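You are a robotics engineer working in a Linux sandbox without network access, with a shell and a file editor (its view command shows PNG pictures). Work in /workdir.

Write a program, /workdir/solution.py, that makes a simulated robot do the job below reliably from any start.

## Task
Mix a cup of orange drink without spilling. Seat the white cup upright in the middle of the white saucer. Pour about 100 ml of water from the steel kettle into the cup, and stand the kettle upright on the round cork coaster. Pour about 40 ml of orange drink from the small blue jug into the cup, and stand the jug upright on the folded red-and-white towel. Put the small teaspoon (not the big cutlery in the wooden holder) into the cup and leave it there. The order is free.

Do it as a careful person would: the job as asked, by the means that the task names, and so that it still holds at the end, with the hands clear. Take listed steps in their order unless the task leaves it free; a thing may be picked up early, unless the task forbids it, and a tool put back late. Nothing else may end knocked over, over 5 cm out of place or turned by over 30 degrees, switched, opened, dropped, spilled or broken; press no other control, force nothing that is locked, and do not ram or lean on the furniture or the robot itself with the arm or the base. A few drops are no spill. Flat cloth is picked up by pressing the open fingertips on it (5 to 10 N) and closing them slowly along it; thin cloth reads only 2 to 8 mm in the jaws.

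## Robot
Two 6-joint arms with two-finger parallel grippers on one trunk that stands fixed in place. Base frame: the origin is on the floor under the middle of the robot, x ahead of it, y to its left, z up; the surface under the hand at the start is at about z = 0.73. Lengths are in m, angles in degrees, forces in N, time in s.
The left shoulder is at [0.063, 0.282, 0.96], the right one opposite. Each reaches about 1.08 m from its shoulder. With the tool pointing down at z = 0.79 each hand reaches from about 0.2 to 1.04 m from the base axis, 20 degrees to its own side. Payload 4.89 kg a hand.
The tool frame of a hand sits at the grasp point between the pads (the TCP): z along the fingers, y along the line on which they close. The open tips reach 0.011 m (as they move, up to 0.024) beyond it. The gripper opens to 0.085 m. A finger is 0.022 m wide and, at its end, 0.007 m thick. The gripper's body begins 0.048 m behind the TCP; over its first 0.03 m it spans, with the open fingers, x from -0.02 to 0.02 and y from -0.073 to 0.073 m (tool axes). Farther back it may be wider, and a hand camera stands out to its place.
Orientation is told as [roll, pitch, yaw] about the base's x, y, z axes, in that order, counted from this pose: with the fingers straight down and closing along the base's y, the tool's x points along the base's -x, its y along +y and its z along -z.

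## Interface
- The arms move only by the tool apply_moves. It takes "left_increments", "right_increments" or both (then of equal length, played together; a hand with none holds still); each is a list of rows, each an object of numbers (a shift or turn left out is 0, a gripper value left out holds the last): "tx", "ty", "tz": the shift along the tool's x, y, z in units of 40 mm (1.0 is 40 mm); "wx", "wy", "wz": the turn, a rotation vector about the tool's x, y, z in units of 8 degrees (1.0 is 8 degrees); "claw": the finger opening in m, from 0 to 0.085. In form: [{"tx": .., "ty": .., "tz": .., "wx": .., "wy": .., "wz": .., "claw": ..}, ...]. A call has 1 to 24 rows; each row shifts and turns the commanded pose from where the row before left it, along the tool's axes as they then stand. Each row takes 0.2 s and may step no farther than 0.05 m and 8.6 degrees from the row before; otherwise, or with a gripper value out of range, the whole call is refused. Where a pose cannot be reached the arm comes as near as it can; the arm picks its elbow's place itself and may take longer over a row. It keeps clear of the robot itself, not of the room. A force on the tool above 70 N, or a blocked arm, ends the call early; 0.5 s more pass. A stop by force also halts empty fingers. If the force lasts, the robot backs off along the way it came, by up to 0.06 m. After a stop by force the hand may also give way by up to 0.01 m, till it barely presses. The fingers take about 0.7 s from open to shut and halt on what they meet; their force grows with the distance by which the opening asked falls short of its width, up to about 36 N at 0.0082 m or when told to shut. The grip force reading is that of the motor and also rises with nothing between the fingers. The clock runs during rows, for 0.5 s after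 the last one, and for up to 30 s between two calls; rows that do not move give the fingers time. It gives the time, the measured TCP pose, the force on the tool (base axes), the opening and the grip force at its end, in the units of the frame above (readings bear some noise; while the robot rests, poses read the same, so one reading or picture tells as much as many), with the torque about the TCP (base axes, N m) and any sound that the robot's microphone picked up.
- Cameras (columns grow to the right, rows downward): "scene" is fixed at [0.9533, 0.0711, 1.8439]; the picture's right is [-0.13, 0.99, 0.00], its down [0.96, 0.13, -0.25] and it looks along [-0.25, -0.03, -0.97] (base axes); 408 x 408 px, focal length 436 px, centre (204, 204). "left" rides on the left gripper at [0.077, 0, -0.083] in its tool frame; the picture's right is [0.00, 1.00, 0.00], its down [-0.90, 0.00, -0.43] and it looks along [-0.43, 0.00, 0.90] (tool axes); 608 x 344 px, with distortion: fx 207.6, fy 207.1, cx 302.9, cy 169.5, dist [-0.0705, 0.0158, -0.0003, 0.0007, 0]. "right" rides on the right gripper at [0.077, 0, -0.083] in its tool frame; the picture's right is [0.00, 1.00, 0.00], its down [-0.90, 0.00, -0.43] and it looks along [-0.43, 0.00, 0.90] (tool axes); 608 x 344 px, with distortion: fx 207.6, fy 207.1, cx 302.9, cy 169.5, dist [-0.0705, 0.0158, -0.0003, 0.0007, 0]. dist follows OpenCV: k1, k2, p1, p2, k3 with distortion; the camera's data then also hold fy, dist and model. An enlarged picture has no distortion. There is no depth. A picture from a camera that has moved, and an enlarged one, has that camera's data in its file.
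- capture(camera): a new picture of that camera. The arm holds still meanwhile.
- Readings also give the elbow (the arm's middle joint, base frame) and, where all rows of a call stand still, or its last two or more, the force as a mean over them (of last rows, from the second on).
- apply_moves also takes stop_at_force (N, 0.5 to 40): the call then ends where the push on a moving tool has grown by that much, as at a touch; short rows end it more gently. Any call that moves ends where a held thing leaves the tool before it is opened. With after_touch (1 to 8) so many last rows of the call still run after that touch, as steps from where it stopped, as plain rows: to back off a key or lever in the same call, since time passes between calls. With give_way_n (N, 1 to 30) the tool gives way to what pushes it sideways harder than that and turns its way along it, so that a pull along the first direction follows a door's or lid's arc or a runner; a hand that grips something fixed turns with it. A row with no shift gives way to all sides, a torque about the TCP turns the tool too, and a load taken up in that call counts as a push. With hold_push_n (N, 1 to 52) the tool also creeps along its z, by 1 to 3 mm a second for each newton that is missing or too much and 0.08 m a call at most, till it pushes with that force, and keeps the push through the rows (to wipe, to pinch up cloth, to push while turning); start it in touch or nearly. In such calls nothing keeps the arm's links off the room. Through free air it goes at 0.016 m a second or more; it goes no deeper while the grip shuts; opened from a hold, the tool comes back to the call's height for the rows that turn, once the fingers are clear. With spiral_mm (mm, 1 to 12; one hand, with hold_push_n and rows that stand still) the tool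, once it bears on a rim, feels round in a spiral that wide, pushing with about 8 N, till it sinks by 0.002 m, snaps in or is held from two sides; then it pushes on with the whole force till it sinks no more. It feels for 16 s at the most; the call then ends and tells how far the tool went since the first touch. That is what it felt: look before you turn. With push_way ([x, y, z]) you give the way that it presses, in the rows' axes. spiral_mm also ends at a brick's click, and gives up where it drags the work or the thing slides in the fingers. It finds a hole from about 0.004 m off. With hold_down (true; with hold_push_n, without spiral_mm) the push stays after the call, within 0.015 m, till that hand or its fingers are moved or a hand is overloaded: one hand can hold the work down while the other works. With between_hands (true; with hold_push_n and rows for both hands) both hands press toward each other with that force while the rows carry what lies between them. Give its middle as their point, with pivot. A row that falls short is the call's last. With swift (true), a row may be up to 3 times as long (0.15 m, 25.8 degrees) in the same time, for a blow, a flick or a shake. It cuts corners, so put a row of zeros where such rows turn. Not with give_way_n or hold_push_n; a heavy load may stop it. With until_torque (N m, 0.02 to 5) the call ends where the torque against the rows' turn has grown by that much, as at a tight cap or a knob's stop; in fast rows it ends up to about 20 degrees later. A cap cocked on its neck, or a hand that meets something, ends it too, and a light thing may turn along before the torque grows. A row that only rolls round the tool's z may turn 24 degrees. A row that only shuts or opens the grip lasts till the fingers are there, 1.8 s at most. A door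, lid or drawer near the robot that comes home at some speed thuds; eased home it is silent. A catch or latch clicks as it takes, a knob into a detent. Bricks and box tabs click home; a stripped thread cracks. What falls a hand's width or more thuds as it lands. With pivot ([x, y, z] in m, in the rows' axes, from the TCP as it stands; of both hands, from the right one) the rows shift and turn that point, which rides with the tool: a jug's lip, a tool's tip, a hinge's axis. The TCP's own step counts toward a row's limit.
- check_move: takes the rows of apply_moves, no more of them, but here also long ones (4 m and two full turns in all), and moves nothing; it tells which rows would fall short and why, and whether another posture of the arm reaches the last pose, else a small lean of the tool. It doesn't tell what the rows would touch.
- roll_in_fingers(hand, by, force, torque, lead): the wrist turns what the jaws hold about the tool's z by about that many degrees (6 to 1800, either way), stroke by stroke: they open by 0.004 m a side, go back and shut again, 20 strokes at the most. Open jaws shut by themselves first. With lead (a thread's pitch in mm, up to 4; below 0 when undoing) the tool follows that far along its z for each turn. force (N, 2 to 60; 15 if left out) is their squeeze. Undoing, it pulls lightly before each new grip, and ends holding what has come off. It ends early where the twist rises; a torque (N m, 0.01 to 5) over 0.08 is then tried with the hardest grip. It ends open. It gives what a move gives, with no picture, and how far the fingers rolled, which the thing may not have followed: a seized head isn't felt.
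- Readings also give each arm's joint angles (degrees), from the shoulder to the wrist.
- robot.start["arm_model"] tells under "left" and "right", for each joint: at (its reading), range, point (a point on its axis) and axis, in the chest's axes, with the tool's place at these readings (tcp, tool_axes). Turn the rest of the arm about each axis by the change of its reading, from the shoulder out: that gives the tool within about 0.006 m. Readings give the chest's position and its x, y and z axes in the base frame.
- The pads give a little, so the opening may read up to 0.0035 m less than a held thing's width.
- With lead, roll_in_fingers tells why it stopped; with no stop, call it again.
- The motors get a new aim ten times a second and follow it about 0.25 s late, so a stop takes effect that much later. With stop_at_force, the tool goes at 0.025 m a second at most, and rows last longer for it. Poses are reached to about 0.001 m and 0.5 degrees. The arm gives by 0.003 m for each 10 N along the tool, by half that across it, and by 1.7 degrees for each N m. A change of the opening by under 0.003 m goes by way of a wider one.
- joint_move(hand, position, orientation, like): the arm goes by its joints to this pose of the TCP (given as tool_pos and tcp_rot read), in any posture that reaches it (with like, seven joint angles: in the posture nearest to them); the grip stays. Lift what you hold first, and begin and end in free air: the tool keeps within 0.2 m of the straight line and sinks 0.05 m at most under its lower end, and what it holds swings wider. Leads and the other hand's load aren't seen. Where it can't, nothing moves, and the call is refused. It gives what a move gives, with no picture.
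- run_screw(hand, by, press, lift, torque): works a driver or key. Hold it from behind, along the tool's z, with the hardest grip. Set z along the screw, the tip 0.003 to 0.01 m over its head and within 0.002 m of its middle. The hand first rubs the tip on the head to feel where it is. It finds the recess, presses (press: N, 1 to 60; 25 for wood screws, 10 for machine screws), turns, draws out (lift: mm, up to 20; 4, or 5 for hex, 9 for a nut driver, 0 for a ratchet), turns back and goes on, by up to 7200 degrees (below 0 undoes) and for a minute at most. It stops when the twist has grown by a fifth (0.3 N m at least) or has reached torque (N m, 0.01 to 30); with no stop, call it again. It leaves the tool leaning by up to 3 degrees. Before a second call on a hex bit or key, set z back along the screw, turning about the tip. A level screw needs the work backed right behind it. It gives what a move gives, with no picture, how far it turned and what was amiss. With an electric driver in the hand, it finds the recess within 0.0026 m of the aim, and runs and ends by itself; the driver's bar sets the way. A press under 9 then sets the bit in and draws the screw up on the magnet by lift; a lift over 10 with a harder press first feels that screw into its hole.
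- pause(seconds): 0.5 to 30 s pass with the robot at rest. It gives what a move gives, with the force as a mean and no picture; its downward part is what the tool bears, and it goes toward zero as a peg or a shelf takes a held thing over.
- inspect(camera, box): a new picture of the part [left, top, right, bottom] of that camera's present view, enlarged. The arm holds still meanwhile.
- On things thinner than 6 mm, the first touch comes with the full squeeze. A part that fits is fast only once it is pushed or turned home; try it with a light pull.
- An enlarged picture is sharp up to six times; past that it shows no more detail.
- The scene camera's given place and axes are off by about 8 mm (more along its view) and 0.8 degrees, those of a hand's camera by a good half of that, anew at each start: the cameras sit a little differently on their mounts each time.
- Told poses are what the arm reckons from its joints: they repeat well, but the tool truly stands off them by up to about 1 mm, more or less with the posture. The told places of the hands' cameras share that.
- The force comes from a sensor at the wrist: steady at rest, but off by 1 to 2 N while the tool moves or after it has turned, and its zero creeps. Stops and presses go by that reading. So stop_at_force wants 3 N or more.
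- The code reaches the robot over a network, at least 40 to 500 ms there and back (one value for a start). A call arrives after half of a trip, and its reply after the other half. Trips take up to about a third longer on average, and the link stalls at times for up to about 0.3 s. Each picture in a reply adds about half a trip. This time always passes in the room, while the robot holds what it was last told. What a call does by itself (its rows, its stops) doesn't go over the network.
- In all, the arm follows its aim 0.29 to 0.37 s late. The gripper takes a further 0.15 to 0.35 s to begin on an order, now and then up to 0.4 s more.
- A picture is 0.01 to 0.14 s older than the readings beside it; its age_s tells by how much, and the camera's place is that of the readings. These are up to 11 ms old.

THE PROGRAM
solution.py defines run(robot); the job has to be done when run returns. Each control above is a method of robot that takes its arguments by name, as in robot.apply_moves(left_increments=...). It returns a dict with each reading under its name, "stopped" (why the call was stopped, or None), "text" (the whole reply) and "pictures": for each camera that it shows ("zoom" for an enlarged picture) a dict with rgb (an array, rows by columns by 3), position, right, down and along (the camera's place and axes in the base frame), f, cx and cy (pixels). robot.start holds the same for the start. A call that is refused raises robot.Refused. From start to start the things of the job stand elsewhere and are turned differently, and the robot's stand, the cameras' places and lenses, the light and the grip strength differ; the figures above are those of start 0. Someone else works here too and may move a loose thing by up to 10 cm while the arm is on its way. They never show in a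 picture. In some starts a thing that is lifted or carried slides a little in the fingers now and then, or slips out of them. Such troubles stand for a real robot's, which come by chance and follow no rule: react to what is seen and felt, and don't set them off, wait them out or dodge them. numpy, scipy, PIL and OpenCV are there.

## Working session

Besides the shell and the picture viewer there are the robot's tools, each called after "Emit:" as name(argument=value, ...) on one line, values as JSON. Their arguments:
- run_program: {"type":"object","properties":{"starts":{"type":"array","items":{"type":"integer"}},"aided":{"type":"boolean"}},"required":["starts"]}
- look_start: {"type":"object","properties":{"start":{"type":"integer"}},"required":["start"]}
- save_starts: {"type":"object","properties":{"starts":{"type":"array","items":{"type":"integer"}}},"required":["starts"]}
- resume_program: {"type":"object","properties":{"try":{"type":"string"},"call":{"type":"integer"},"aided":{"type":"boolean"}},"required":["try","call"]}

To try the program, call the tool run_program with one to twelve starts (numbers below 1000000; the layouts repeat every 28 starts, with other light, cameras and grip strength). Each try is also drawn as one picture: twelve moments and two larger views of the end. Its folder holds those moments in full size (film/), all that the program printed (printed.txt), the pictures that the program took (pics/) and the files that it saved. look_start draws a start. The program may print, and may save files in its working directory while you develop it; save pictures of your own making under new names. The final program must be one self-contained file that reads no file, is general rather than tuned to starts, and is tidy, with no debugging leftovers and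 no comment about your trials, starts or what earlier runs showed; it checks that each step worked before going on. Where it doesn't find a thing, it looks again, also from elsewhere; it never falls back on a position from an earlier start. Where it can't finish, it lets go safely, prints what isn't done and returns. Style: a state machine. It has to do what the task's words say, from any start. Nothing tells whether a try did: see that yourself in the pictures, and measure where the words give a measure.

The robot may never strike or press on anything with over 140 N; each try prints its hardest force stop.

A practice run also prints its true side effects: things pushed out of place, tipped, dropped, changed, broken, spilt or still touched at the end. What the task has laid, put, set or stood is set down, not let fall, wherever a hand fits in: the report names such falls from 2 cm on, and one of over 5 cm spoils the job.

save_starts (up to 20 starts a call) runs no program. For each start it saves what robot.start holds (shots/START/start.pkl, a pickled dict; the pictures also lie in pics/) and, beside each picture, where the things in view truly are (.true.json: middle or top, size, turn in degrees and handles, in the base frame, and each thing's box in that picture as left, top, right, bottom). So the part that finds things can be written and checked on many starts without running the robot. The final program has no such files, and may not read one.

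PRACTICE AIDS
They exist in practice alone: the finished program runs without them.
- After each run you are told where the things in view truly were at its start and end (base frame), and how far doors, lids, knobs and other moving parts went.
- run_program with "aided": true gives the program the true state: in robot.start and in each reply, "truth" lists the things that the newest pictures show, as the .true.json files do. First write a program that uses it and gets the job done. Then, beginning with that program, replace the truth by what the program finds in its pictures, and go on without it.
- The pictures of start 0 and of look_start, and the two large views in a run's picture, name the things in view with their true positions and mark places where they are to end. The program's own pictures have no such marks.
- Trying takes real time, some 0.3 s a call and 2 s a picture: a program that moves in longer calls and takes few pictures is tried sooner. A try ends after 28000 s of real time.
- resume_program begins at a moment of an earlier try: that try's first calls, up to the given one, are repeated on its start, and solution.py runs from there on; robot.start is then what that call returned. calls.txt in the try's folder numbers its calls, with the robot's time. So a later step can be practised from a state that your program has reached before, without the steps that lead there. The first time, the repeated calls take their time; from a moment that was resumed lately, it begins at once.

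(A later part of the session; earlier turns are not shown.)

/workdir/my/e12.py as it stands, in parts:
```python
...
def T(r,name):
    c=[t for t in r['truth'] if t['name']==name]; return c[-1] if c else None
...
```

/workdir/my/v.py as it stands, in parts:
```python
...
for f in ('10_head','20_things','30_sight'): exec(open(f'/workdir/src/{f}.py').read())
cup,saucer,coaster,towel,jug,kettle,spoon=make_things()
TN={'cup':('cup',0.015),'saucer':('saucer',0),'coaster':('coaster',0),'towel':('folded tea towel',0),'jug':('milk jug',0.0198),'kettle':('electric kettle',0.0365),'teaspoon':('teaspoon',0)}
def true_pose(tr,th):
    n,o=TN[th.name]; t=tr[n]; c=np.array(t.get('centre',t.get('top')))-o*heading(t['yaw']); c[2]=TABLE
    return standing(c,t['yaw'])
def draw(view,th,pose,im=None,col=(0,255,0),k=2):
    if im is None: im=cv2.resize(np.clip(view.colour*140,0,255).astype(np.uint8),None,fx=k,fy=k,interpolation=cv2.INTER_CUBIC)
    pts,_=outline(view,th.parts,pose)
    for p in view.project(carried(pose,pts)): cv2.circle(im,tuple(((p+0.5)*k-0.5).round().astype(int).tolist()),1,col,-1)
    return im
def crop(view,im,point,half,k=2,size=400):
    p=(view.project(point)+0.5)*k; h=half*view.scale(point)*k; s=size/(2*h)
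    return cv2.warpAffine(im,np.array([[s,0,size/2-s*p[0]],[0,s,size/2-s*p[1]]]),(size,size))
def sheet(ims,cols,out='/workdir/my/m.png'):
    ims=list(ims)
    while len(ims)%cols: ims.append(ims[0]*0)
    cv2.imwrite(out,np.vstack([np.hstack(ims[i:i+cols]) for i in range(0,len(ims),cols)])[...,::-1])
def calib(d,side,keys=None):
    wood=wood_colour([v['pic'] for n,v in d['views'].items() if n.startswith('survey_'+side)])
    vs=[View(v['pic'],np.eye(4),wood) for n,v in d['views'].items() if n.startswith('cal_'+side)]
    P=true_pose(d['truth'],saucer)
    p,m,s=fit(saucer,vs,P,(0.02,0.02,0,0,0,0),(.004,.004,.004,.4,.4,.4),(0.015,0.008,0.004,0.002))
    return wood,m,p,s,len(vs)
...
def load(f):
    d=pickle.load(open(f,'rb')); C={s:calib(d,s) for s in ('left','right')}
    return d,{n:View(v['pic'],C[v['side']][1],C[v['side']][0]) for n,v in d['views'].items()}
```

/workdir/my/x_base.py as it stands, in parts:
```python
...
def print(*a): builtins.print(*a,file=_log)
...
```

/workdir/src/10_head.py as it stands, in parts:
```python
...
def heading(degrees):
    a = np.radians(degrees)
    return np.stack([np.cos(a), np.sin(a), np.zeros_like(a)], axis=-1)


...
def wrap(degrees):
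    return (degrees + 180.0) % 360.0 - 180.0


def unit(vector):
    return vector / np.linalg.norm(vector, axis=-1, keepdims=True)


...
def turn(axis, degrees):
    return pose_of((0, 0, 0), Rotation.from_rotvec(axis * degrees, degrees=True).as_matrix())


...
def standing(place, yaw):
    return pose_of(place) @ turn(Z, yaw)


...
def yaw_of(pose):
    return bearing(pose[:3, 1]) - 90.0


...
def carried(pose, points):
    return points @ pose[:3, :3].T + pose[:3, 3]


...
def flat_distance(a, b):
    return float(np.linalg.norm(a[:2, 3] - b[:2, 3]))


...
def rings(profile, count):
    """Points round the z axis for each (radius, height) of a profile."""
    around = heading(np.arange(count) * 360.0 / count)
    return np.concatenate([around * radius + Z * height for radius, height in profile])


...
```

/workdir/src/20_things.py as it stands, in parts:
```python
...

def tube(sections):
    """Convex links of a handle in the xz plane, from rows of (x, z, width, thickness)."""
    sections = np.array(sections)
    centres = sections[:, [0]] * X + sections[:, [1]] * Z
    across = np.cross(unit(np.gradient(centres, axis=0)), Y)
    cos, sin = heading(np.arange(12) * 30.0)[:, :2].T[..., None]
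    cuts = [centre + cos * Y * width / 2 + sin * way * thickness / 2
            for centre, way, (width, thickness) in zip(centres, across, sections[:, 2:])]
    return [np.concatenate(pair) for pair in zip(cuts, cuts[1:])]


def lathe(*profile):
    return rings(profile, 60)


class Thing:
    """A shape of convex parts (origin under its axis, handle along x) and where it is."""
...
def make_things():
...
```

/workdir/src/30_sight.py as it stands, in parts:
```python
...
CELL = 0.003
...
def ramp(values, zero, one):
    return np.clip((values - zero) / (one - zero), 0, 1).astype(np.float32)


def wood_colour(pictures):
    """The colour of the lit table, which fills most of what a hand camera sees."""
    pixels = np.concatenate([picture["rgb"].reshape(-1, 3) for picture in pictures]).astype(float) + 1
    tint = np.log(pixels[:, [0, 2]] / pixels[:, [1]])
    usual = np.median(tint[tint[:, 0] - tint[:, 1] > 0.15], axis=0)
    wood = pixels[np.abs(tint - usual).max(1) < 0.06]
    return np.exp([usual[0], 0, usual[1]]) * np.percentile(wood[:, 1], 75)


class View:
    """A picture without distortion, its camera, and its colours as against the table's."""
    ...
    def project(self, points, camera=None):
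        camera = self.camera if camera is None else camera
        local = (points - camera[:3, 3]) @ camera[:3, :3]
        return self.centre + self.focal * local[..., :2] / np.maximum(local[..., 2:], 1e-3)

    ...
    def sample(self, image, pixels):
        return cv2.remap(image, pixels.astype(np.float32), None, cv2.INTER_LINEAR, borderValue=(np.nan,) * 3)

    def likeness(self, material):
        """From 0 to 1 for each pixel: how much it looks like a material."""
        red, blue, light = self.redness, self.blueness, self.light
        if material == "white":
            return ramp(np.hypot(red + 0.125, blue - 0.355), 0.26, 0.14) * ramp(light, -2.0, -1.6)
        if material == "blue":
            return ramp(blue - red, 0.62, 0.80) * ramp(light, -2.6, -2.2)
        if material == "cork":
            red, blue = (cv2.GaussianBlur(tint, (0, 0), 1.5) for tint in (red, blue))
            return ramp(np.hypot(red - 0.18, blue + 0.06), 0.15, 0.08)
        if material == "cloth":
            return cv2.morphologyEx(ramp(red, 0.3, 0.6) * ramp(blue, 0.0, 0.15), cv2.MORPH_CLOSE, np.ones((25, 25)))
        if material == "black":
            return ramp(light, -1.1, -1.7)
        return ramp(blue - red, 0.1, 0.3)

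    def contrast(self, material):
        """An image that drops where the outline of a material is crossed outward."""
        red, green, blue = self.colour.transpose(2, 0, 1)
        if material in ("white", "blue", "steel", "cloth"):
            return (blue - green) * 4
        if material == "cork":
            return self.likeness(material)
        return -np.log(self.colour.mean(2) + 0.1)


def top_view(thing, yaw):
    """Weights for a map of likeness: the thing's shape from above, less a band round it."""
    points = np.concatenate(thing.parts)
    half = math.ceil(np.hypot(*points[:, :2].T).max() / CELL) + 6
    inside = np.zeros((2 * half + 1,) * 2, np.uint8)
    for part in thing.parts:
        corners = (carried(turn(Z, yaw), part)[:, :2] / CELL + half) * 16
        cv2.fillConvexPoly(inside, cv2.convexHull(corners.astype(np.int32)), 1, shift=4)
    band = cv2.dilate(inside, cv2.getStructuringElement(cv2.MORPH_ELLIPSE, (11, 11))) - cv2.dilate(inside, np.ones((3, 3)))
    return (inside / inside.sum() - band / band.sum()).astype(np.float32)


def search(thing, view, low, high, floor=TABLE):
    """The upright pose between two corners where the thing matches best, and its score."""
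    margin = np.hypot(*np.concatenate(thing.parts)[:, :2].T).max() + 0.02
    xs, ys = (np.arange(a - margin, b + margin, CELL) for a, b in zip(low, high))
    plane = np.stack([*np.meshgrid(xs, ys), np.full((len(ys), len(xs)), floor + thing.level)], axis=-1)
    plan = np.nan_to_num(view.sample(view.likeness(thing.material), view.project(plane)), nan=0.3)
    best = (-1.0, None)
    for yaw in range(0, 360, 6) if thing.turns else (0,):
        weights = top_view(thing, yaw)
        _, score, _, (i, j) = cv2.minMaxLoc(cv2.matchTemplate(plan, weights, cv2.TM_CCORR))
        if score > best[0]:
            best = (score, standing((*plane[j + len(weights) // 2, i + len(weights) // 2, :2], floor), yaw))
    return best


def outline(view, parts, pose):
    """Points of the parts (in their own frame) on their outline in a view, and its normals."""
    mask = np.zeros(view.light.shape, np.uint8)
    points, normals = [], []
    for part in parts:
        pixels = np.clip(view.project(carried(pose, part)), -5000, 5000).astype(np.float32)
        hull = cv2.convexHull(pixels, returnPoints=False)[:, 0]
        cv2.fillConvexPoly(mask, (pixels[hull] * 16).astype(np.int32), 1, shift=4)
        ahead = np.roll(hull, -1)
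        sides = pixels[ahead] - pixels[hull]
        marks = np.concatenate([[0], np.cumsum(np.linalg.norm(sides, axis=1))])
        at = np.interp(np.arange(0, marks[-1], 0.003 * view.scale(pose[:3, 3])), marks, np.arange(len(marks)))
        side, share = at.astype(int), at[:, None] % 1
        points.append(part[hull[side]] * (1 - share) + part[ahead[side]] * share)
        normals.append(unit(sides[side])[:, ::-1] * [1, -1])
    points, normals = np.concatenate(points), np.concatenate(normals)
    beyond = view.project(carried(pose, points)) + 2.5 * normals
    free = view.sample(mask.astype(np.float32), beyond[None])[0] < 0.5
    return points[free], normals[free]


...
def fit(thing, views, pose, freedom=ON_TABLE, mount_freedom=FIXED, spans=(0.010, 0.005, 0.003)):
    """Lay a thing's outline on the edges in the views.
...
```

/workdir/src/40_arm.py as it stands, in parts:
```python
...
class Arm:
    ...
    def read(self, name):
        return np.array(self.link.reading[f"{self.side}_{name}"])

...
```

View /workdir/my/m.png

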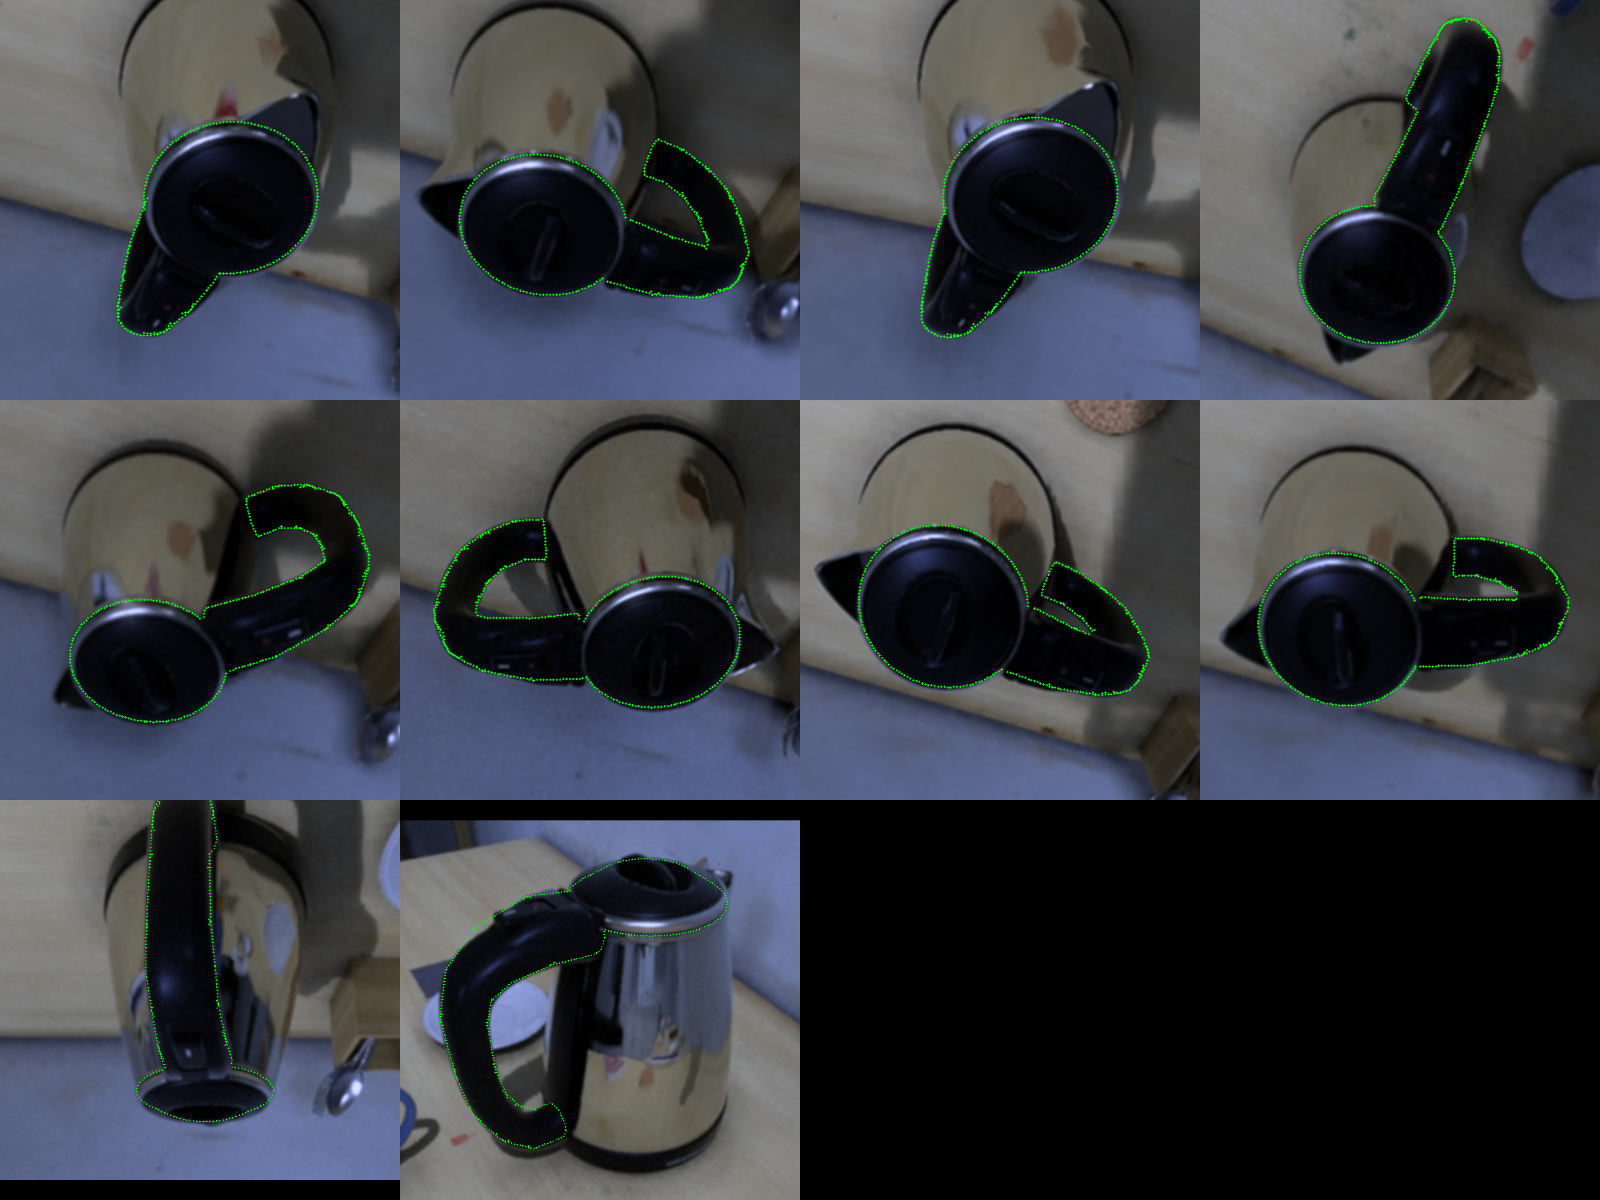

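```bash
cd /workdir && python3 - <<'E'
s=open('src/20_things.py').read()
s=s.replace("""    cos, sin = heading(np.arange(12) * 30.0)[:, :2].T[..., None]
""","""    around = heading(np.arange(16) * 22.5)[:, :2].T[..., None]
    cos, sin = np.sign(around) * np.abs(around) ** 0.7
""")
open('src/20_things.py','w').write(s)
s=open('my/t.py').read()
i=s.index('H0=')
open('my/shapefit.py','w').write(s[:i])
E
cat > my/t.py <<'E'
exec(open('my/shapefit.py').read())
H0=[(0.054,0.184,.048,.030),(0.085,0.187,.044,.030),(0.115,0.182,.040,.028),(0.135,0.171,.037,.028),(0.145,0.150,.035,.028),(0.146,0.115,.034,.028),(0.142,0.08,.034,.03),(0.13,0.053,.034,.03),(0.11,0.035,.034,.03),(0.09,0.032,.034,.03)]
def bk(t): return [lathe((t[1],t[2]),(0.033,0.200))+X*t[0]]+tube(t[3:].reshape(-1,4))
t=shape_fit('kettle','black',bk,[0,0.051,0.195]+list(np.ravel(H0)),['look_electric','close_right_electric'],kettle,0.001)
print((t[3:].reshape(-1,4)*1000).round(1))
H0=[(0.031,0.083),(0.046,0.090),(0.060,0.086),(0.070,0.074),(0.072,0.062),(0.067,0.048),(0.055,0.035),(0.037,0.028)]
def bj(t): return [lathe((t[0],0),(t[1],0.018),(t[2],0.035),(t[3],0.055),(t[4],0.080)),np.concatenate([lathe((t[4],0.080),(t[5],0.099)),[(-t[6],0.003,0.1),(-t[6],-0.003,0.1)]])]+tube(np.column_stack([t[9:].reshape(-1,2),np.full(8,t[7]),np.full(8,t[8])]))
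t=shape_fit('jug','blue',bj,[.026,.035,.0375,.035,.03,.031,.039,.013,.008]+list(np.ravel(H0)),['milk jug','survey_right_0.5'],jug,0.001)
H0=[(0.045,0.054),(0.056,0.056),(0.067,0.052),(0.072,0.042),(0.066,0.029),(0.054,0.023),(0.042,0.021)]
def bc(t): return [lathe((t[0],t[1]),(t[0]-0.0015,0.064))]+tube(np.column_stack([t[4:].reshape(-1,2),np.full(7,t[2]),np.full(7,t[3])]))
t=shape_fit('cup','white',bc,[.0462,.0625,.008,.008]+list(np.ravel(H0)),['_cup','survey_left_0.5'],cup,0.001)
E
time python3 my/t.py
```

```text
kettle 0.006 3437 0.94
kettle 0.004 3400 0.73
kettle 0.003 3383 0.68
kettle 0.002 3387 0.66
[  0.8  49.  197.4  52.6 189.9  48.3  31.   83.9 190.1  41.9  32.8 117.7 184.1  37.6  25.6 137.3 172.   35.9  23.8 145.4 153.5  32.9  24.9 147.2
 115.6  31.1  26.1 143.5  80.4  31.   27.2 131.   53.6  30.4  28.5 110.5  36.3  29.9  30.4  88.8  34.2  32.2  29.1]
[[ 52.6 189.9  48.3  31. ]
 [ 83.9 190.1  41.9  32.8]
 [117.7 184.1  37.6  25.6]
 [137.3 172.   35.9  23.8]
 [145.4 153.5  32.9  24.9]
 [147.2 115.6  31.1  26.1]
 [143.5  80.4  31.   27.2]
 [131.   53.6  30.4  28.5]
 [110.5  36.3  29.9  30.4]
 [ 88.8  34.2  32.2  29.1]]
jug 0.006 4406 0.99
jug 0.004 4445 0.91
jug 0.003 4476 0.83
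jug 0.002 4459 0.76
[25.3 32.6 36.7 36.  29.  31.7 37.4 12.8  7.  30.7 82.9 46.4 89.7 61.3 86.4 71.4 75.8 72.6 65.2 67.6 49.9 54.6 35.6 39.2 27.8]
cup 0.006 3115 0.63
cup 0.004 3115 0.6
cup 0.003 3107 0.58
cup 0.002 3112 0.53
[46.3 66.2  7.5  6.4 44.4 55.  55.7 60.7 68.1 55.  72.1 47.2 67.2 31.1 54.1 26.3 43.4 22.2]
real	0m28.904s
user	0m26.967s
sys	0m5.791s
```

```bash
cd /workdir && python3 - <<'E'
import json,glob,collections
c=collections.Counter()
for f in glob.glob('shots/*/pics/*.true.json'):
    j=json.load(open(f)); L=j if isinstance(j,list) else j.get('things',j)
    for t in L:
        if 'size' in t: c[(t['name'],tuple(t['size']),tuple(t.get('foot_top_z',())))]+=1
for k,v in sorted(c.items()):
    if v>3: print(k,v)
E
cat > my/t.py <<'E'
exec(open('my/v.py').read())
fs=sorted(glob.glob('runs/01[345]_*/data.pkl')); raw=[pickle.load(open(f,'rb')) for f in fs]
rim=Thing('c','white',[lathe((0.046,0.0628),(0.0445,0.064))],0,None)
for R,z in ((0.0733,0.020),(0.0728,0.020),(0.0728,0.021),(0.0733,0.018),(0.0725,0.0195)):
    saucer.parts=[lathe((0.035,0),(R,z),(R-0.001,z+0.001))]
    M=[];E=[];Zs=[]
    for d in raw:
        C={s:calib(d,s) for s in ('left','right')}
        for s in C: M.append([*(C[s][1][:3,3]*1000),*Rotation.from_matrix(C[s][1][:3,:3]).as_rotvec(degrees=True)]); E.append((C[s][2]-true_pose(d['truth'],saucer))[:2,3]*1000)
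        v=View(d['views'].get('look_cup',d['views'].get('close_left_cup_0_0'))['pic'],C['left'][1],C['left'][0]); P=true_pose(d['truth'],cup)
        Zs.append((fit(rim,[v],P,(.02,.02,.02,0,0,0))[0]-P)[:3,3]*1000)
    print(R,z,'mount mean',np.mean(M,0),'sd',np.std(M,0),'saucer err',np.mean(E,0),np.std(E,0),'cup',np.mean(Zs,0),np.std(Zs,0))
E
python3 my/t.py
```

```text
('coaster', (0.1, 0.1, 0.006), (0.73, 0.736)) 120
('cup', (0.122, 0.092, 0.064), (0.73, 0.794)) 120
('electric kettle', (0.247, 0.174, 0.203), (0.73, 0.933)) 120
('folded tea towel', (0.158, 0.164, 0.017), (0.729, 0.747)) 120
('matt spoon', (0.175, 0.039, 0.018), (0.733, 0.877)) 6
('milk jug', (0.115, 0.075, 0.1), (0.73, 0.83)) 120
('saucer', (0.075, 0.075), ()) 120
('saucer', (0.146, 0.146, 0.022), (0.73, 0.752)) 81
('teaspoon', (0.14, 0.029, 0.014), (0.73, 0.744)) 120
('wooden cutlery holder', (0.084, 0.084, 0.092), (0.73, 0.822)) 6
0.0733 0.02 mount mean [ 0.75  1.05  1.41  0.04  0.06 -0.1 ] sd [2.27 3.   6.4  0.36 0.28 0.26] saucer err [ 0.22 -0.31] [0.75 0.69] cup [ 0.67 -0.62  4.39] [0.53 0.79 0.33]
0.0728 0.02 mount mean [-1.34  1.5   3.22  0.23  0.31 -0.05] sd [2.21 3.02 6.43 0.33 0.23 0.25] saucer err [ 0.08 -0.93] [0.75 0.63] cup [ 0.63 -1.21  2.74] [0.65 0.9  0.35]
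0.0728 0.021 mount mean [-1.23  1.77  2.23  0.22  0.3  -0.06] sd [2.26 3.11 6.44 0.32 0.25 0.25] saucer err [-0.27 -0.98] [0.74 0.63] cup [ 0.61 -1.24  3.85] [0.69 0.94 0.36]
0.0733 0.018 mount mean [ 0.57  0.23  3.31  0.03  0.09 -0.09] sd [2.24 3.   6.4  0.34 0.24 0.26] saucer err [ 0.91 -0.15] [0.78 0.79] cup [ 0.6  -0.37  2.15] [0.52 0.78 0.34]
0.0725 0.0195 mount mean [-2.21 -0.09  4.35  0.11  0.44 -0.02] sd [2.29 3.24 6.5  0.19 0.2  0.27] saucer err [-0.06 -0.98] [0.87 0.85] cup [ 0.18 -1.04  1.12] [0.84 1.3  0.47]
```

```bash
cd /workdir && python3 - <<'E'
s=open('src/20_things.py').read()
i=s.index('def tube')
s=s[:i]+'''def tube(*sections):
    """Convex links of a handle in the xz plane, from (x, z, width, thickness) in millimetres."""
    sections = np.array(sections) / 1000
    centres = sections[:, [0]] * X + sections[:, [1]] * Z
    across = np.cross(unit(np.gradient(centres, axis=0)), Y)
    around = heading(np.arange(16) * 22.5)[:, :2].T[..., None]
    cos, sin = np.sign(around) * np.abs(around) ** 0.7
    cuts = [centre + cos * Y * width / 2 + sin * way * thickness / 2
            for centre, way, (width, thickness) in zip(centres, across, sections[:, 2:])]
    return [np.concatenate(pair) for pair in zip(cuts, cuts[1:])]


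def lathe(*profile):
    """A round convex part, from (radius, height) in millimetres."""
    return rings(np.array(profile) / 1000, 60)


class Thing:
    """A kind of thing, in a frame under its axis with x toward the handle, and where it is.

    parts: the convex parts that show its material; level: their mean height;
    bulk: balls (x, y, z, radius) that cover it; least_width: the grip while it is held.
    """

    yaws = range(0, 360, 6)
    least_width = 0.0

    def __init__(self):
        self.pose = None


class Cup(Thing):
    name, material, level = "cup", "white", 0.062
    parts = [lathe((46.4, 63), (45, 64))] + tube(
        (44, 54, 7.5, 7), (56, 58, 7.5, 7), (68, 53, 7.5, 7), (72, 44, 7.5, 7), (67, 30, 7.5, 7))


class Saucer(Thing):
    name, material, level, yaws = "saucer", "white", 0.019, (0,)
    parts = [lathe((35, 0), (73.3, 19), (72, 20.5))]


class Coaster(Thing):
    name, material, level, yaws = "coaster", "cork", 0.006, (0,)
    parts = [lathe((50, 0), (50, 6))]


class Towel(Thing):
    name, material, level, yaws = "towel", "cloth", 0.014, range(0, 90, 6)
    parts = [np.array(list(itertools.product((-0.08, 0.08), (-0.08, 0.08), (0.008, 0.014))))]


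class Jug(Thing):
    name, material, level = "jug", "blue", 0.08
    parts = [lathe((33, 18), (37, 35), (36, 55), (29.5, 80)),
             np.concatenate([lathe((29.5, 80), (31.7, 99)), [(-0.038, 0.003, 0.1), (-0.038, -0.003, 0.1)]])
             ] + tube((31, 83, 13, 7), (46, 89, 13, 7), (61, 86, 13, 7), (71, 75, 13, 7),
                      (72.5, 64, 13, 7), (67.5, 49, 13, 7), (55, 35, 13, 7), (39, 27, 13, 7))


class Kettle(Thing):
    name, material, level = "kettle", "black", 0.19
    parts = [lathe((49.5, 195), (33, 199))] + tube(
        (52, 188, 48, 31), (83, 188, 42, 32), (117, 182, 38, 26), (137, 170, 36, 24),
        (145, 152, 33, 25), (147, 114, 31, 26), (143, 79, 31, 27), (131, 52, 31, 28), (110, 35, 31, 30))


class Spoon(Thing):
    name, material, level = "teaspoon", "steel", 0.008
    parts = [lathe((7, 2), (14.5, 11)) * [1.6, 1, 1] + X * 0.047] + tube(
        (-70, 2, 8.5, 2), (-45, 4, 8, 2), (15, 13, 4.5, 2), (25, 12, 5, 2))
'''
open('src/20_things.py','w').write(s)
s=open('src/30_sight.py').read()
s=s.replace("for yaw in range(0, 360, 6) if thing.turns else (0,):","for yaw in thing.yaws:")
open('src/30_sight.py','w').write(s)
s=open('my/v.py').read()
s=s.replace("=make_things()","=Cup(),Saucer(),Coaster(),Towel(),Jug(),Kettle(),Spoon()")
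open('my/v.py','w').write(s)
E
cat > my/t.py <<'E'
exec(open('my/v.py').read())
D=[load(f) for f in sorted(glob.glob('runs/01[34]_*/data.pkl'))]
for th in [t for t in (cup,saucer,coaster,towel,jug,kettle,spoon) if len(sys.argv)<2 or t.name in sys.argv[1:]]:
    good=[];bad=[];look=[];bestok=[];t0=time.time()
    for d,V in D:
        P=true_pose(d['truth'],th); res=[]
        for n,v in V.items():
            own=n=='look_'+TN[th.name][0]
            if not(n.startswith('survey') or own): continue
            sc,p=search(th,v,(0.36,-0.45),(1.06,0.5))
            p2,_,su=fit(th,[v],p,(.02,.02,0,0,0,15 if len(th.yaws)>1 else 0))
            e=(p2-P)[:2,3]*1000; dy=wrap(yaw_of(p2)-yaw_of(P)) if len(th.yaws)>1 else 0
            if th is towel: dy=(dy+45)%90-45
            ok=flat_distance(p,P)<0.025
            (look if own else good if ok else bad).append((sc,su,*e,dy))
            if not own: res.append((sc*su,ok))
        bestok.append(max(res)[1])
    print('==',th.name,'best ok',np.array(bestok)*1,'t',round(time.time()-t0,1))
    for nm,a in (('survey',good),('false',bad),('look',look)):
        if a:
            a=np.array(a); print('  ',nm,len(a),'score',np.percentile(a[:,0],[0,50,100]),'support',np.percentile(a[:,1],[0,50,100]),'prod',np.percentile(a[:,0]*a[:,1],[0,50,100]),*(('err max',np.abs(a[:,2:]).max(0),'mean',a[:,2:].mean(0)) if nm!='false' else ()))
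E
time python3 my/t.py
```

```text
== cup best ok [1 1 1 1 1 1 1 1] t 7.4
   survey 21 score [0.61 0.89 0.97] support [0.62 0.91 0.99] prod [0.52 0.81 0.91] err max [ 3.1   2.18 71.34] mean [ 1.15 -0.31 -1.45]
   false 11 score [0.48 0.58 0.73] support [0.16 0.23 0.32] prod [0.08 0.14 0.23]
   look 8 score [0.8  0.96 0.97] support [0.99 1.   1.  ] prod [0.8  0.96 0.97] err max [1.26 1.85 0.39] mean [ 0.54 -0.28 -0.11]
== saucer best ok [1 1 1 1 1 1 1 1] t 1.3
   survey 24 score [0.52 0.94 0.99] support [0.85 1.   1.  ] prod [0.52 0.93 0.99] err max [2.64 3.74 0.  ] mean [ 1.32 -1.37  0.  ]
   false 8 score [0.48 0.54 0.61] support [0.12 0.15 0.25] prod [0.07 0.08 0.15]
== coaster best ok [1 1 1 1 1 1 1 1] t 1.8
   survey 31 score [0.52 0.96 0.98] support [0.53 0.79 1.  ] prod [0.5  0.74 0.97] err max [4.67 4.6  0.  ] mean [ 1.31 -1.36  0.  ]
   false 1 score [0.19 0.19 0.19] support [0.17 0.17 0.17] prod [0.03 0.03 0.03]
   look 8 score [0.95 0.96 0.97] support [0.59 0.92 1.  ] prod [0.57 0.88 0.95] err max [2.09 1.35 0.  ] mean [0.51 0.38 0.  ]
== towel best ok [1 1 1 1 1 1 1 1] t 3.1
   survey 21 score [0.13 0.63 0.86] support [0.31 0.54 0.89] prod [0.08 0.33 0.43] err max [10.82 12.06  3.06] mean [-3.06 -3.95  1.03]
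   false 11 score [0.08 0.08 0.08] support [0.   0.   0.16] prod [0.   0.   0.01]
   look 8 score [0.85 0.87 0.88] support [0.47 0.53 0.57] prod [0.41 0.46 0.49] err max [9.51 9.57 1.41] mean [-2.36  1.03  0.93]
== jug best ok [1 1 1 1 0 1 1 1] t 8.2
   survey 11 score [0.17 0.29 0.44] support [0.18 0.72 0.86] prod [0.04 0.2  0.36] err max [ 5.8  20.36 21.46] mean [1.94 1.66 1.76]
   false 21 score [0.1  0.29 0.55] support [0.05 0.17 0.55] prod [0.01 0.05 0.11]
   look 8 score [0.23 0.27 0.29] support [0.75 0.8  0.93] prod [0.18 0.22 0.26] err max [1.59 2.42 0.38] mean [ 0.46 -1.05 -0.08]
== kettle best ok [1 0 1 1 0 0 1 0] t 9.7
   survey 5 score [0.37 0.68 0.77] support [0.28 0.58 0.81] prod [0.1  0.4  0.55] err max [  3.7    3.64 178.34] mean [ 2.14 -0.37 70.11]
   false 27 score [0.1  0.27 0.61] support [0.06 0.14 0.38] prod [0.01 0.04 0.2 ]
   look 8 score [0.62 0.74 0.81] support [0.74 0.8  0.91] prod [0.48 0.59 0.68] err max [2.57 2.   0.61] mean [ 1.49  0.94 -0.04]
== teaspoon best ok [1 1 1 1 1 1 1 1] t 7.3
   survey 11 score [0.61 0.66 0.84] support [0.43 0.5  0.8 ] prod [0.27 0.33 0.64] err max [4.01 3.26 4.38] mean [ 1.06 -1.2  -0.97]
   false 21 score [0.5  0.56 0.63] support [0.  0.3 0.4] prod [0.   0.17 0.24]
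   look 8 score [0.59 0.66 0.73] support [0.48 0.57 0.65] prod [0.31 0.4  0.42] err max [3.02 4.67 2.62] mean [ 1.61 -0.45 -0.85]
real	0m46.653s
user	0m42.595s
sys	0m4.473s
```

```bash
cd /workdir && cat > my/t.py <<'E'
exec(open('my/v.py').read())
D=[load(f) for f in sorted(glob.glob('runs/01[34]_*/data.pkl'))]
rows=[]
def g(x,lo,hi): return cv2.resize(cv2.applyColorMap((ramp(x,lo,hi)*255).astype(np.uint8),cv2.COLORMAP_JET)[...,::-1],None,fx=2,fy=2)
for th,n in ((jug,'look_milk jug'),(jug,'survey_right_0.5'),(spoon,'look_teaspoon')):
    r=[[],[]]
    for d,V in D:
        v=V[n]; P=true_pose(d['truth'],th); c=P[:3,3]+Z*th.level*0.7
        r[0].append(crop(v,cv2.resize(np.clip(v.colour*170,0,255).astype(np.uint8),None,fx=2,fy=2),c,0.085,size=220))
        r[1].append(crop(v,g(v.blueness-v.redness,0,1.0),c,0.085,size=220))
    rows+=r[0]+r[1]
sheet(rows,8)
E
python3 my/t.py
```

```text
(no output)
```

View /workdir/my/m.png

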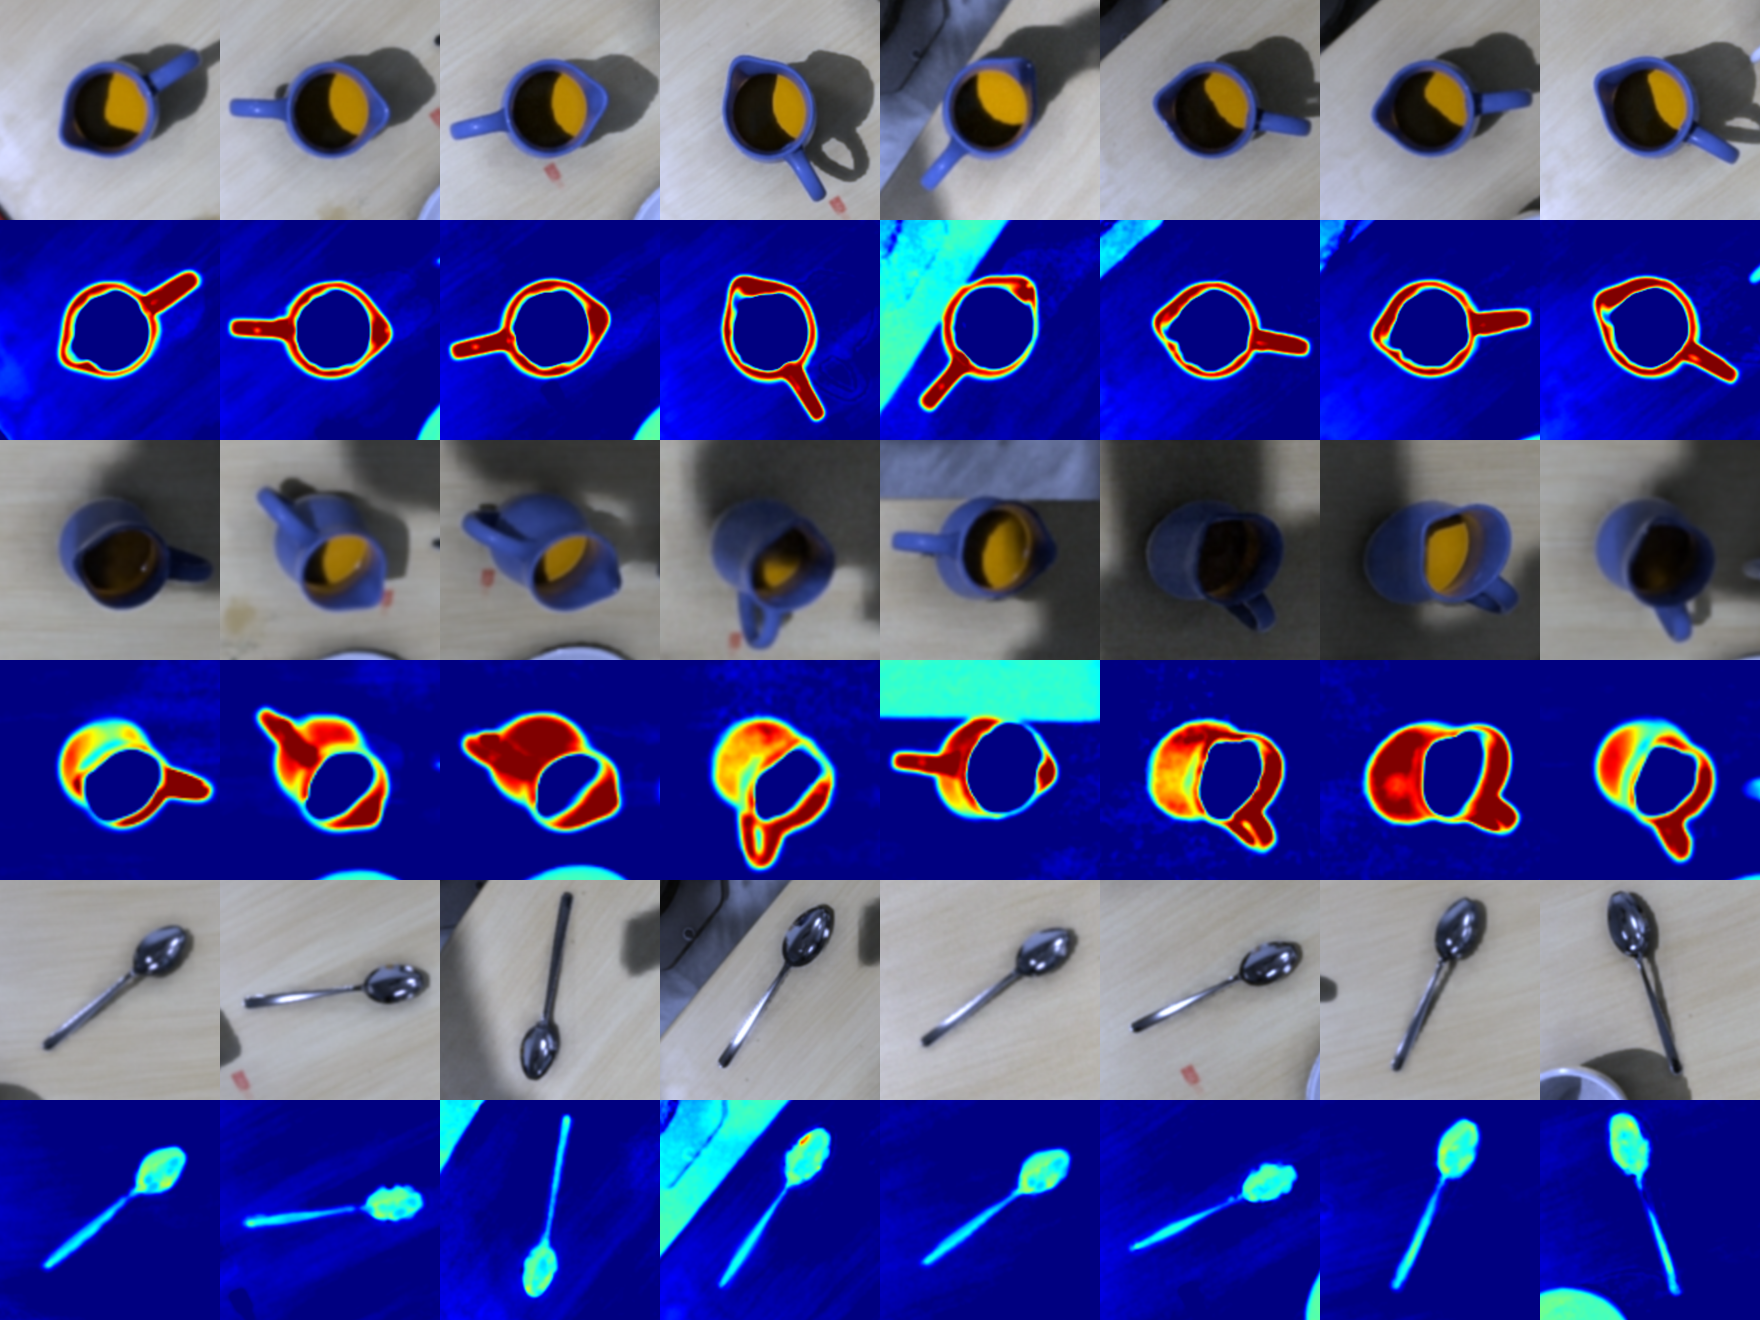

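```bash
cd /workdir && python3 - <<'E'
s=open('src/30_sight.py').read()
i=s.index('    def likeness'); j=s.index('def outline')
s=s[:i]+'''    def likeness(self, material):
        """From 0 to 1 for each pixel: how much it looks like a material."""
        red, blue, light = self.redness, self.blueness, self.light
        if material == "white":
            return ramp(np.hypot(red + 0.125, blue - 0.355), 0.26, 0.14) * ramp(light, -2.0, -1.6)
        if material == "blue":
            glaze = ramp(blue - red, 0.55, 0.70) * ramp(light, -2.6, -2.2)
            return closed(np.maximum(glaze, ramp(blue, -0.25, -0.45)), 7)
        if material == "cork":
            red, blue = (cv2.GaussianBlur(tint, (0, 0), 1.5) for tint in (red, blue))
            return ramp(np.hypot(red - 0.18, blue + 0.06), 0.15, 0.08)
        if material == "cloth":
            stripes = cv2.dilate(ramp(red, 0.3, 0.6) * ramp(blue, 0.05, 0.15), np.ones((31, 31)))
            return closed(stripes * ramp(blue, 0.08, 0.2), 5)
        if material == "black":
            return ramp(light, -1.1, -1.7)
        return ramp(blue - red, 0.1, 0.3)

    def contrast(self, material):
        """An image that drops where the outline of a material is crossed outward."""
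        if material in ("white", "blue"):
            return (self.colour[..., 2] - self.colour[..., 1]) * 4
        if material == "steel":
            return (self.blueness - self.redness) * 2
        if material == "black":
            return -np.log(self.colour.mean(2) + 0.1)
        return self.likeness(material)


def stencil(thing, yaw, eye):
    """Weights for a plan of likeness: the thing's shape as seen from an eye, less a band."""
    shapes = []
    for part in thing.parts:
        rays = carried(turn(Z, yaw), part) - eye
        shapes.append((eye + rays * (thing.level - eye[2]) / rays[:, 2:])[:, :2] / CELL)
    half = math.ceil(np.abs(np.concatenate(shapes)).max()) + 6
    inside = np.zeros((2 * half + 1,) * 2, np.uint8)
    for shape in shapes:
        cv2.fillConvexPoly(inside, cv2.convexHull(((shape + half) * 16).astype(np.int32)), 1, shift=4)
    band = cv2.dilate(inside, cv2.getStructuringElement(cv2.MORPH_ELLIPSE, (11, 11)))
    band -= cv2.dilate(inside, np.ones((3, 3)))
    return (inside / inside.sum() - 1.3 * band / band.sum()).astype(np.float32)


def search(thing, view, low, high, floor=TABLE):
    """The upright pose between two corners where the thing matches best, and its score."""
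    likeness = view.likeness(thing.material)
    eye = Z * (view.camera[2, 3] - floor)
    for _ in range(2):
        stencils = [stencil(thing, yaw, eye) for yaw in thing.yaws]
        margin = max(len(weights) for weights in stencils) // 2
        xs, ys = (a + CELL * np.arange(-margin, (b - a) / CELL + margin + 1) for a, b in zip(low, high))
        plane = np.stack([*np.meshgrid(xs, ys), np.full((len(ys), len(xs)), floor + thing.level)], axis=-1)
        plan = np.nan_to_num(view.sample(likeness, view.project(plane)), nan=0.3)
        score, pose = -np.inf, None
        for yaw, weights in zip(thing.yaws, stencils):
            cut = margin - len(weights) // 2
            scores = cv2.matchTemplate(plan[cut:len(ys) - cut, cut:len(xs) - cut], weights, cv2.TM_CCORR)
            _, top, _, (i, j) = cv2.minMaxLoc(scores)
            if top > score:
                score, pose = top, standing((xs[i + margin], ys[j + margin], floor), yaw)
        eye = view.camera[:3, 3] - pose[:3, 3]
        low, high = pose[:2, 3] - 0.04, pose[:2, 3] + 0.04
    return score, pose


'''+s[j:]
s=s.replace('''def wood_colour''','''def closed(image, size):
    return cv2.morphologyEx(image, cv2.MORPH_CLOSE, np.ones((size, size)))


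def wood_colour''')
open('src/30_sight.py','w').write(s)
E
cat > my/t_find.py <<'E'
exec(open('my/v.py').read())
D=[load(f) for f in sorted(glob.glob('runs/01[34]_*/data.pkl'))]
for th in [t for t in (cup,saucer,coaster,towel,jug,kettle,spoon) if len(sys.argv)<2 or t.name in sys.argv[1:]]:
    good=[];bad=[];look=[];bestok=[];t0=time.time()
    for d,V in D:
        P=true_pose(d['truth'],th); res=[]
        for n,v in V.items():
            own=n=='look_'+TN[th.name][0]
            if not(n.startswith('survey') or own): continue
            sc,p=search(th,v,(0.36,-0.45),(1.06,0.5))
            p2,_,su=fit(th,[v],p,(.02,.02,0,0,0,15 if len(th.yaws)>1 else 0))
            e=(p2-P)[:2,3]*1000; dy=wrap(yaw_of(p2)-yaw_of(P)) if len(th.yaws)>1 else 0
            if th is towel: dy=(dy+45)%90-45
            ok=flat_distance(p,P)<0.025
            (look if own else good if ok else bad).append((sc,su,*e,dy))
            if not own: res.append((sc*su,ok))
        bestok.append(max(res)[1])
    print('==',th.name,'best ok',np.array(bestok)*1,'t',round(time.time()-t0,1))
    for nm,a in (('survey',good),('false',bad),('look',look)):
        if a:
            a=np.array(a); print('  ',nm,len(a),'score',np.percentile(a[:,0],[0,50,100]),'support',np.percentile(a[:,1],[0,50,100]),'prod',np.percentile(a[:,0]*a[:,1],[0,50,100]),*(('err max',np.abs(a[:,2:]).max(0),'mean',a[:,2:].mean(0)) if nm!='false' else ()))
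E
time python3 my/t_find.py
```

```text
== cup best ok [1 1 1 1 1 1 1 1] t 15.5
   survey 21 score [0.57 0.88 0.97] support [0.62 0.9  0.99] prod [0.49 0.79 0.92] err max [ 3.11  2.17 65.78] mean [ 1.15 -0.31 -3.28]
   false 11 score [0.36 0.48 0.71] support [0.15 0.24 0.34] prod [0.05 0.13 0.24]
   look 8 score [0.74 0.96 0.97] support [0.99 1.   1.  ] prod [0.74 0.96 0.97] err max [1.26 1.85 0.4 ] mean [ 0.54 -0.28 -0.11]
== saucer best ok [1 1 1 1 1 1 1 1] t 1.4
   survey 24 score [0.47 0.93 0.99] support [0.85 1.   1.  ] prod [0.47 0.91 0.99] err max [2.64 3.73 0.  ] mean [ 1.32 -1.36  0.  ]
   false 8 score [0.46 0.53 0.58] support [0.12 0.15 0.23] prod [0.07 0.08 0.13]
== coaster best ok [1 1 1 1 1 1 1 1] t 1.9
   survey 31 score [0.46 0.94 0.97] support [0.53 0.8  1.  ] prod [0.45 0.73 0.93] err max [4.67 4.58 0.  ] mean [ 1.31 -1.35  0.  ]
   false 1 score [0.18 0.18 0.18] support [0.17 0.17 0.17] prod [0.03 0.03 0.03]
   look 8 score [0.95 0.96 0.97] support [0.59 0.92 1.  ] prod [0.57 0.88 0.95] err max [2.09 1.35 0.  ] mean [0.51 0.38 0.  ]
== towel best ok [1 1 1 1 1 1 1 1] t 6.2
   survey 19 score [0.06 0.6  0.88] support [0.29 0.46 0.83] prod [0.05 0.31 0.41] err max [17.26 27.83  7.74] mean [-0.82 -1.01  0.81]
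   false 13 score [0.01 0.01 0.53] support [0.   0.   0.38] prod [0.   0.   0.18]
   look 8 score [0.82 0.87 0.89] support [0.37 0.43 0.55] prod [0.3  0.37 0.48] err max [7.17 5.32 1.2 ] mean [-1.72 -3.06  0.65]
== jug best ok [1 1 1 1 1 1 1 1] t 18.2
   survey 22 score [0.14 0.68 0.83] support [0.45 0.74 0.92] prod [0.09 0.47 0.77] err max [  4.6    3.7  162.66] mean [ 1.42 -0.72 -7.67]
   false 10 score [0.02 0.17 0.37] support [0.   0.08 0.28] prod [0.   0.01 0.03]
   look 8 score [0.78 0.84 0.87] support [0.78 0.81 0.94] prod [0.63 0.68 0.76] err max [1.67 2.45 0.33] mean [ 0.5  -0.99 -0.1 ]
== kettle best ok [1 0 1 1 0 0 1 0] t 24.8
   survey 5 score [0.3  0.63 0.72] support [0.27 0.58 0.81] prod [0.08 0.37 0.58] err max [  3.72   3.63 178.19] mean [ 2.14 -0.37 69.38]
   false 27 score [0.08 0.25 0.57] support [0.05 0.15 0.35] prod [0.01 0.03 0.18]
   look 8 score [0.65 0.77 0.84] support [0.75 0.82 0.91] prod [0.5  0.63 0.77] err max [2.57 1.99 0.62] mean [ 1.49  0.94 -0.04]
== teaspoon best ok [1 1 1 1 1 1 1 1] t 17.1
   survey 12 score [0.57 0.63 0.86] support [0.53 0.61 0.82] prod [0.32 0.4  0.63] err max [2.66 5.23 2.24] mean [ 0.71 -0.77  0.18]
   false 20 score [0.41 0.52 0.59] support [0.19 0.33 0.43] prod [0.08 0.17 0.24]
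   look 8 score [0.6  0.66 0.73] support [0.52 0.64 0.73] prod [0.33 0.41 0.52] err max [2.56 2.75 2.22] mean [ 1.48 -0.93  0.02]
real	1m32.585s
user	1m28.533s
sys	0m4.465s
```

```bash
cd /workdir && cat > my/t.py <<'E'
exec(open('my/v.py').read())
D=[load(f) for f in sorted(glob.glob('runs/01[34]_*/data.pkl'))]
ims=[]
for th in (towel,spoon):
    for d,V in D:
        v=V['look_'+TN[th.name][0]]; P=true_pose(d['truth'],th)
        ims.append(crop(v,draw(v,th,P),P[:3,3],0.11 if th is towel else 0.085,size=230))
for n in ('survey_right_0.78','survey_left_0.78'):
  for d,V in D:
    v=V[n]; sc,p=search(spoon,v,(0.36,-0.45),(1.06,0.5)); p2,_,su=fit(spoon,[v],p)
    im=crop(v,draw(v,spoon,p2),p[:3,3],0.1,size=230); cv2.putText(im,'%.2f %.2f'%(sc,su),(5,15),0,0.5,(255,0,0)); ims.append(im)
sheet(ims,8)
E
python3 my/t.py
```

```text
(no output)
```

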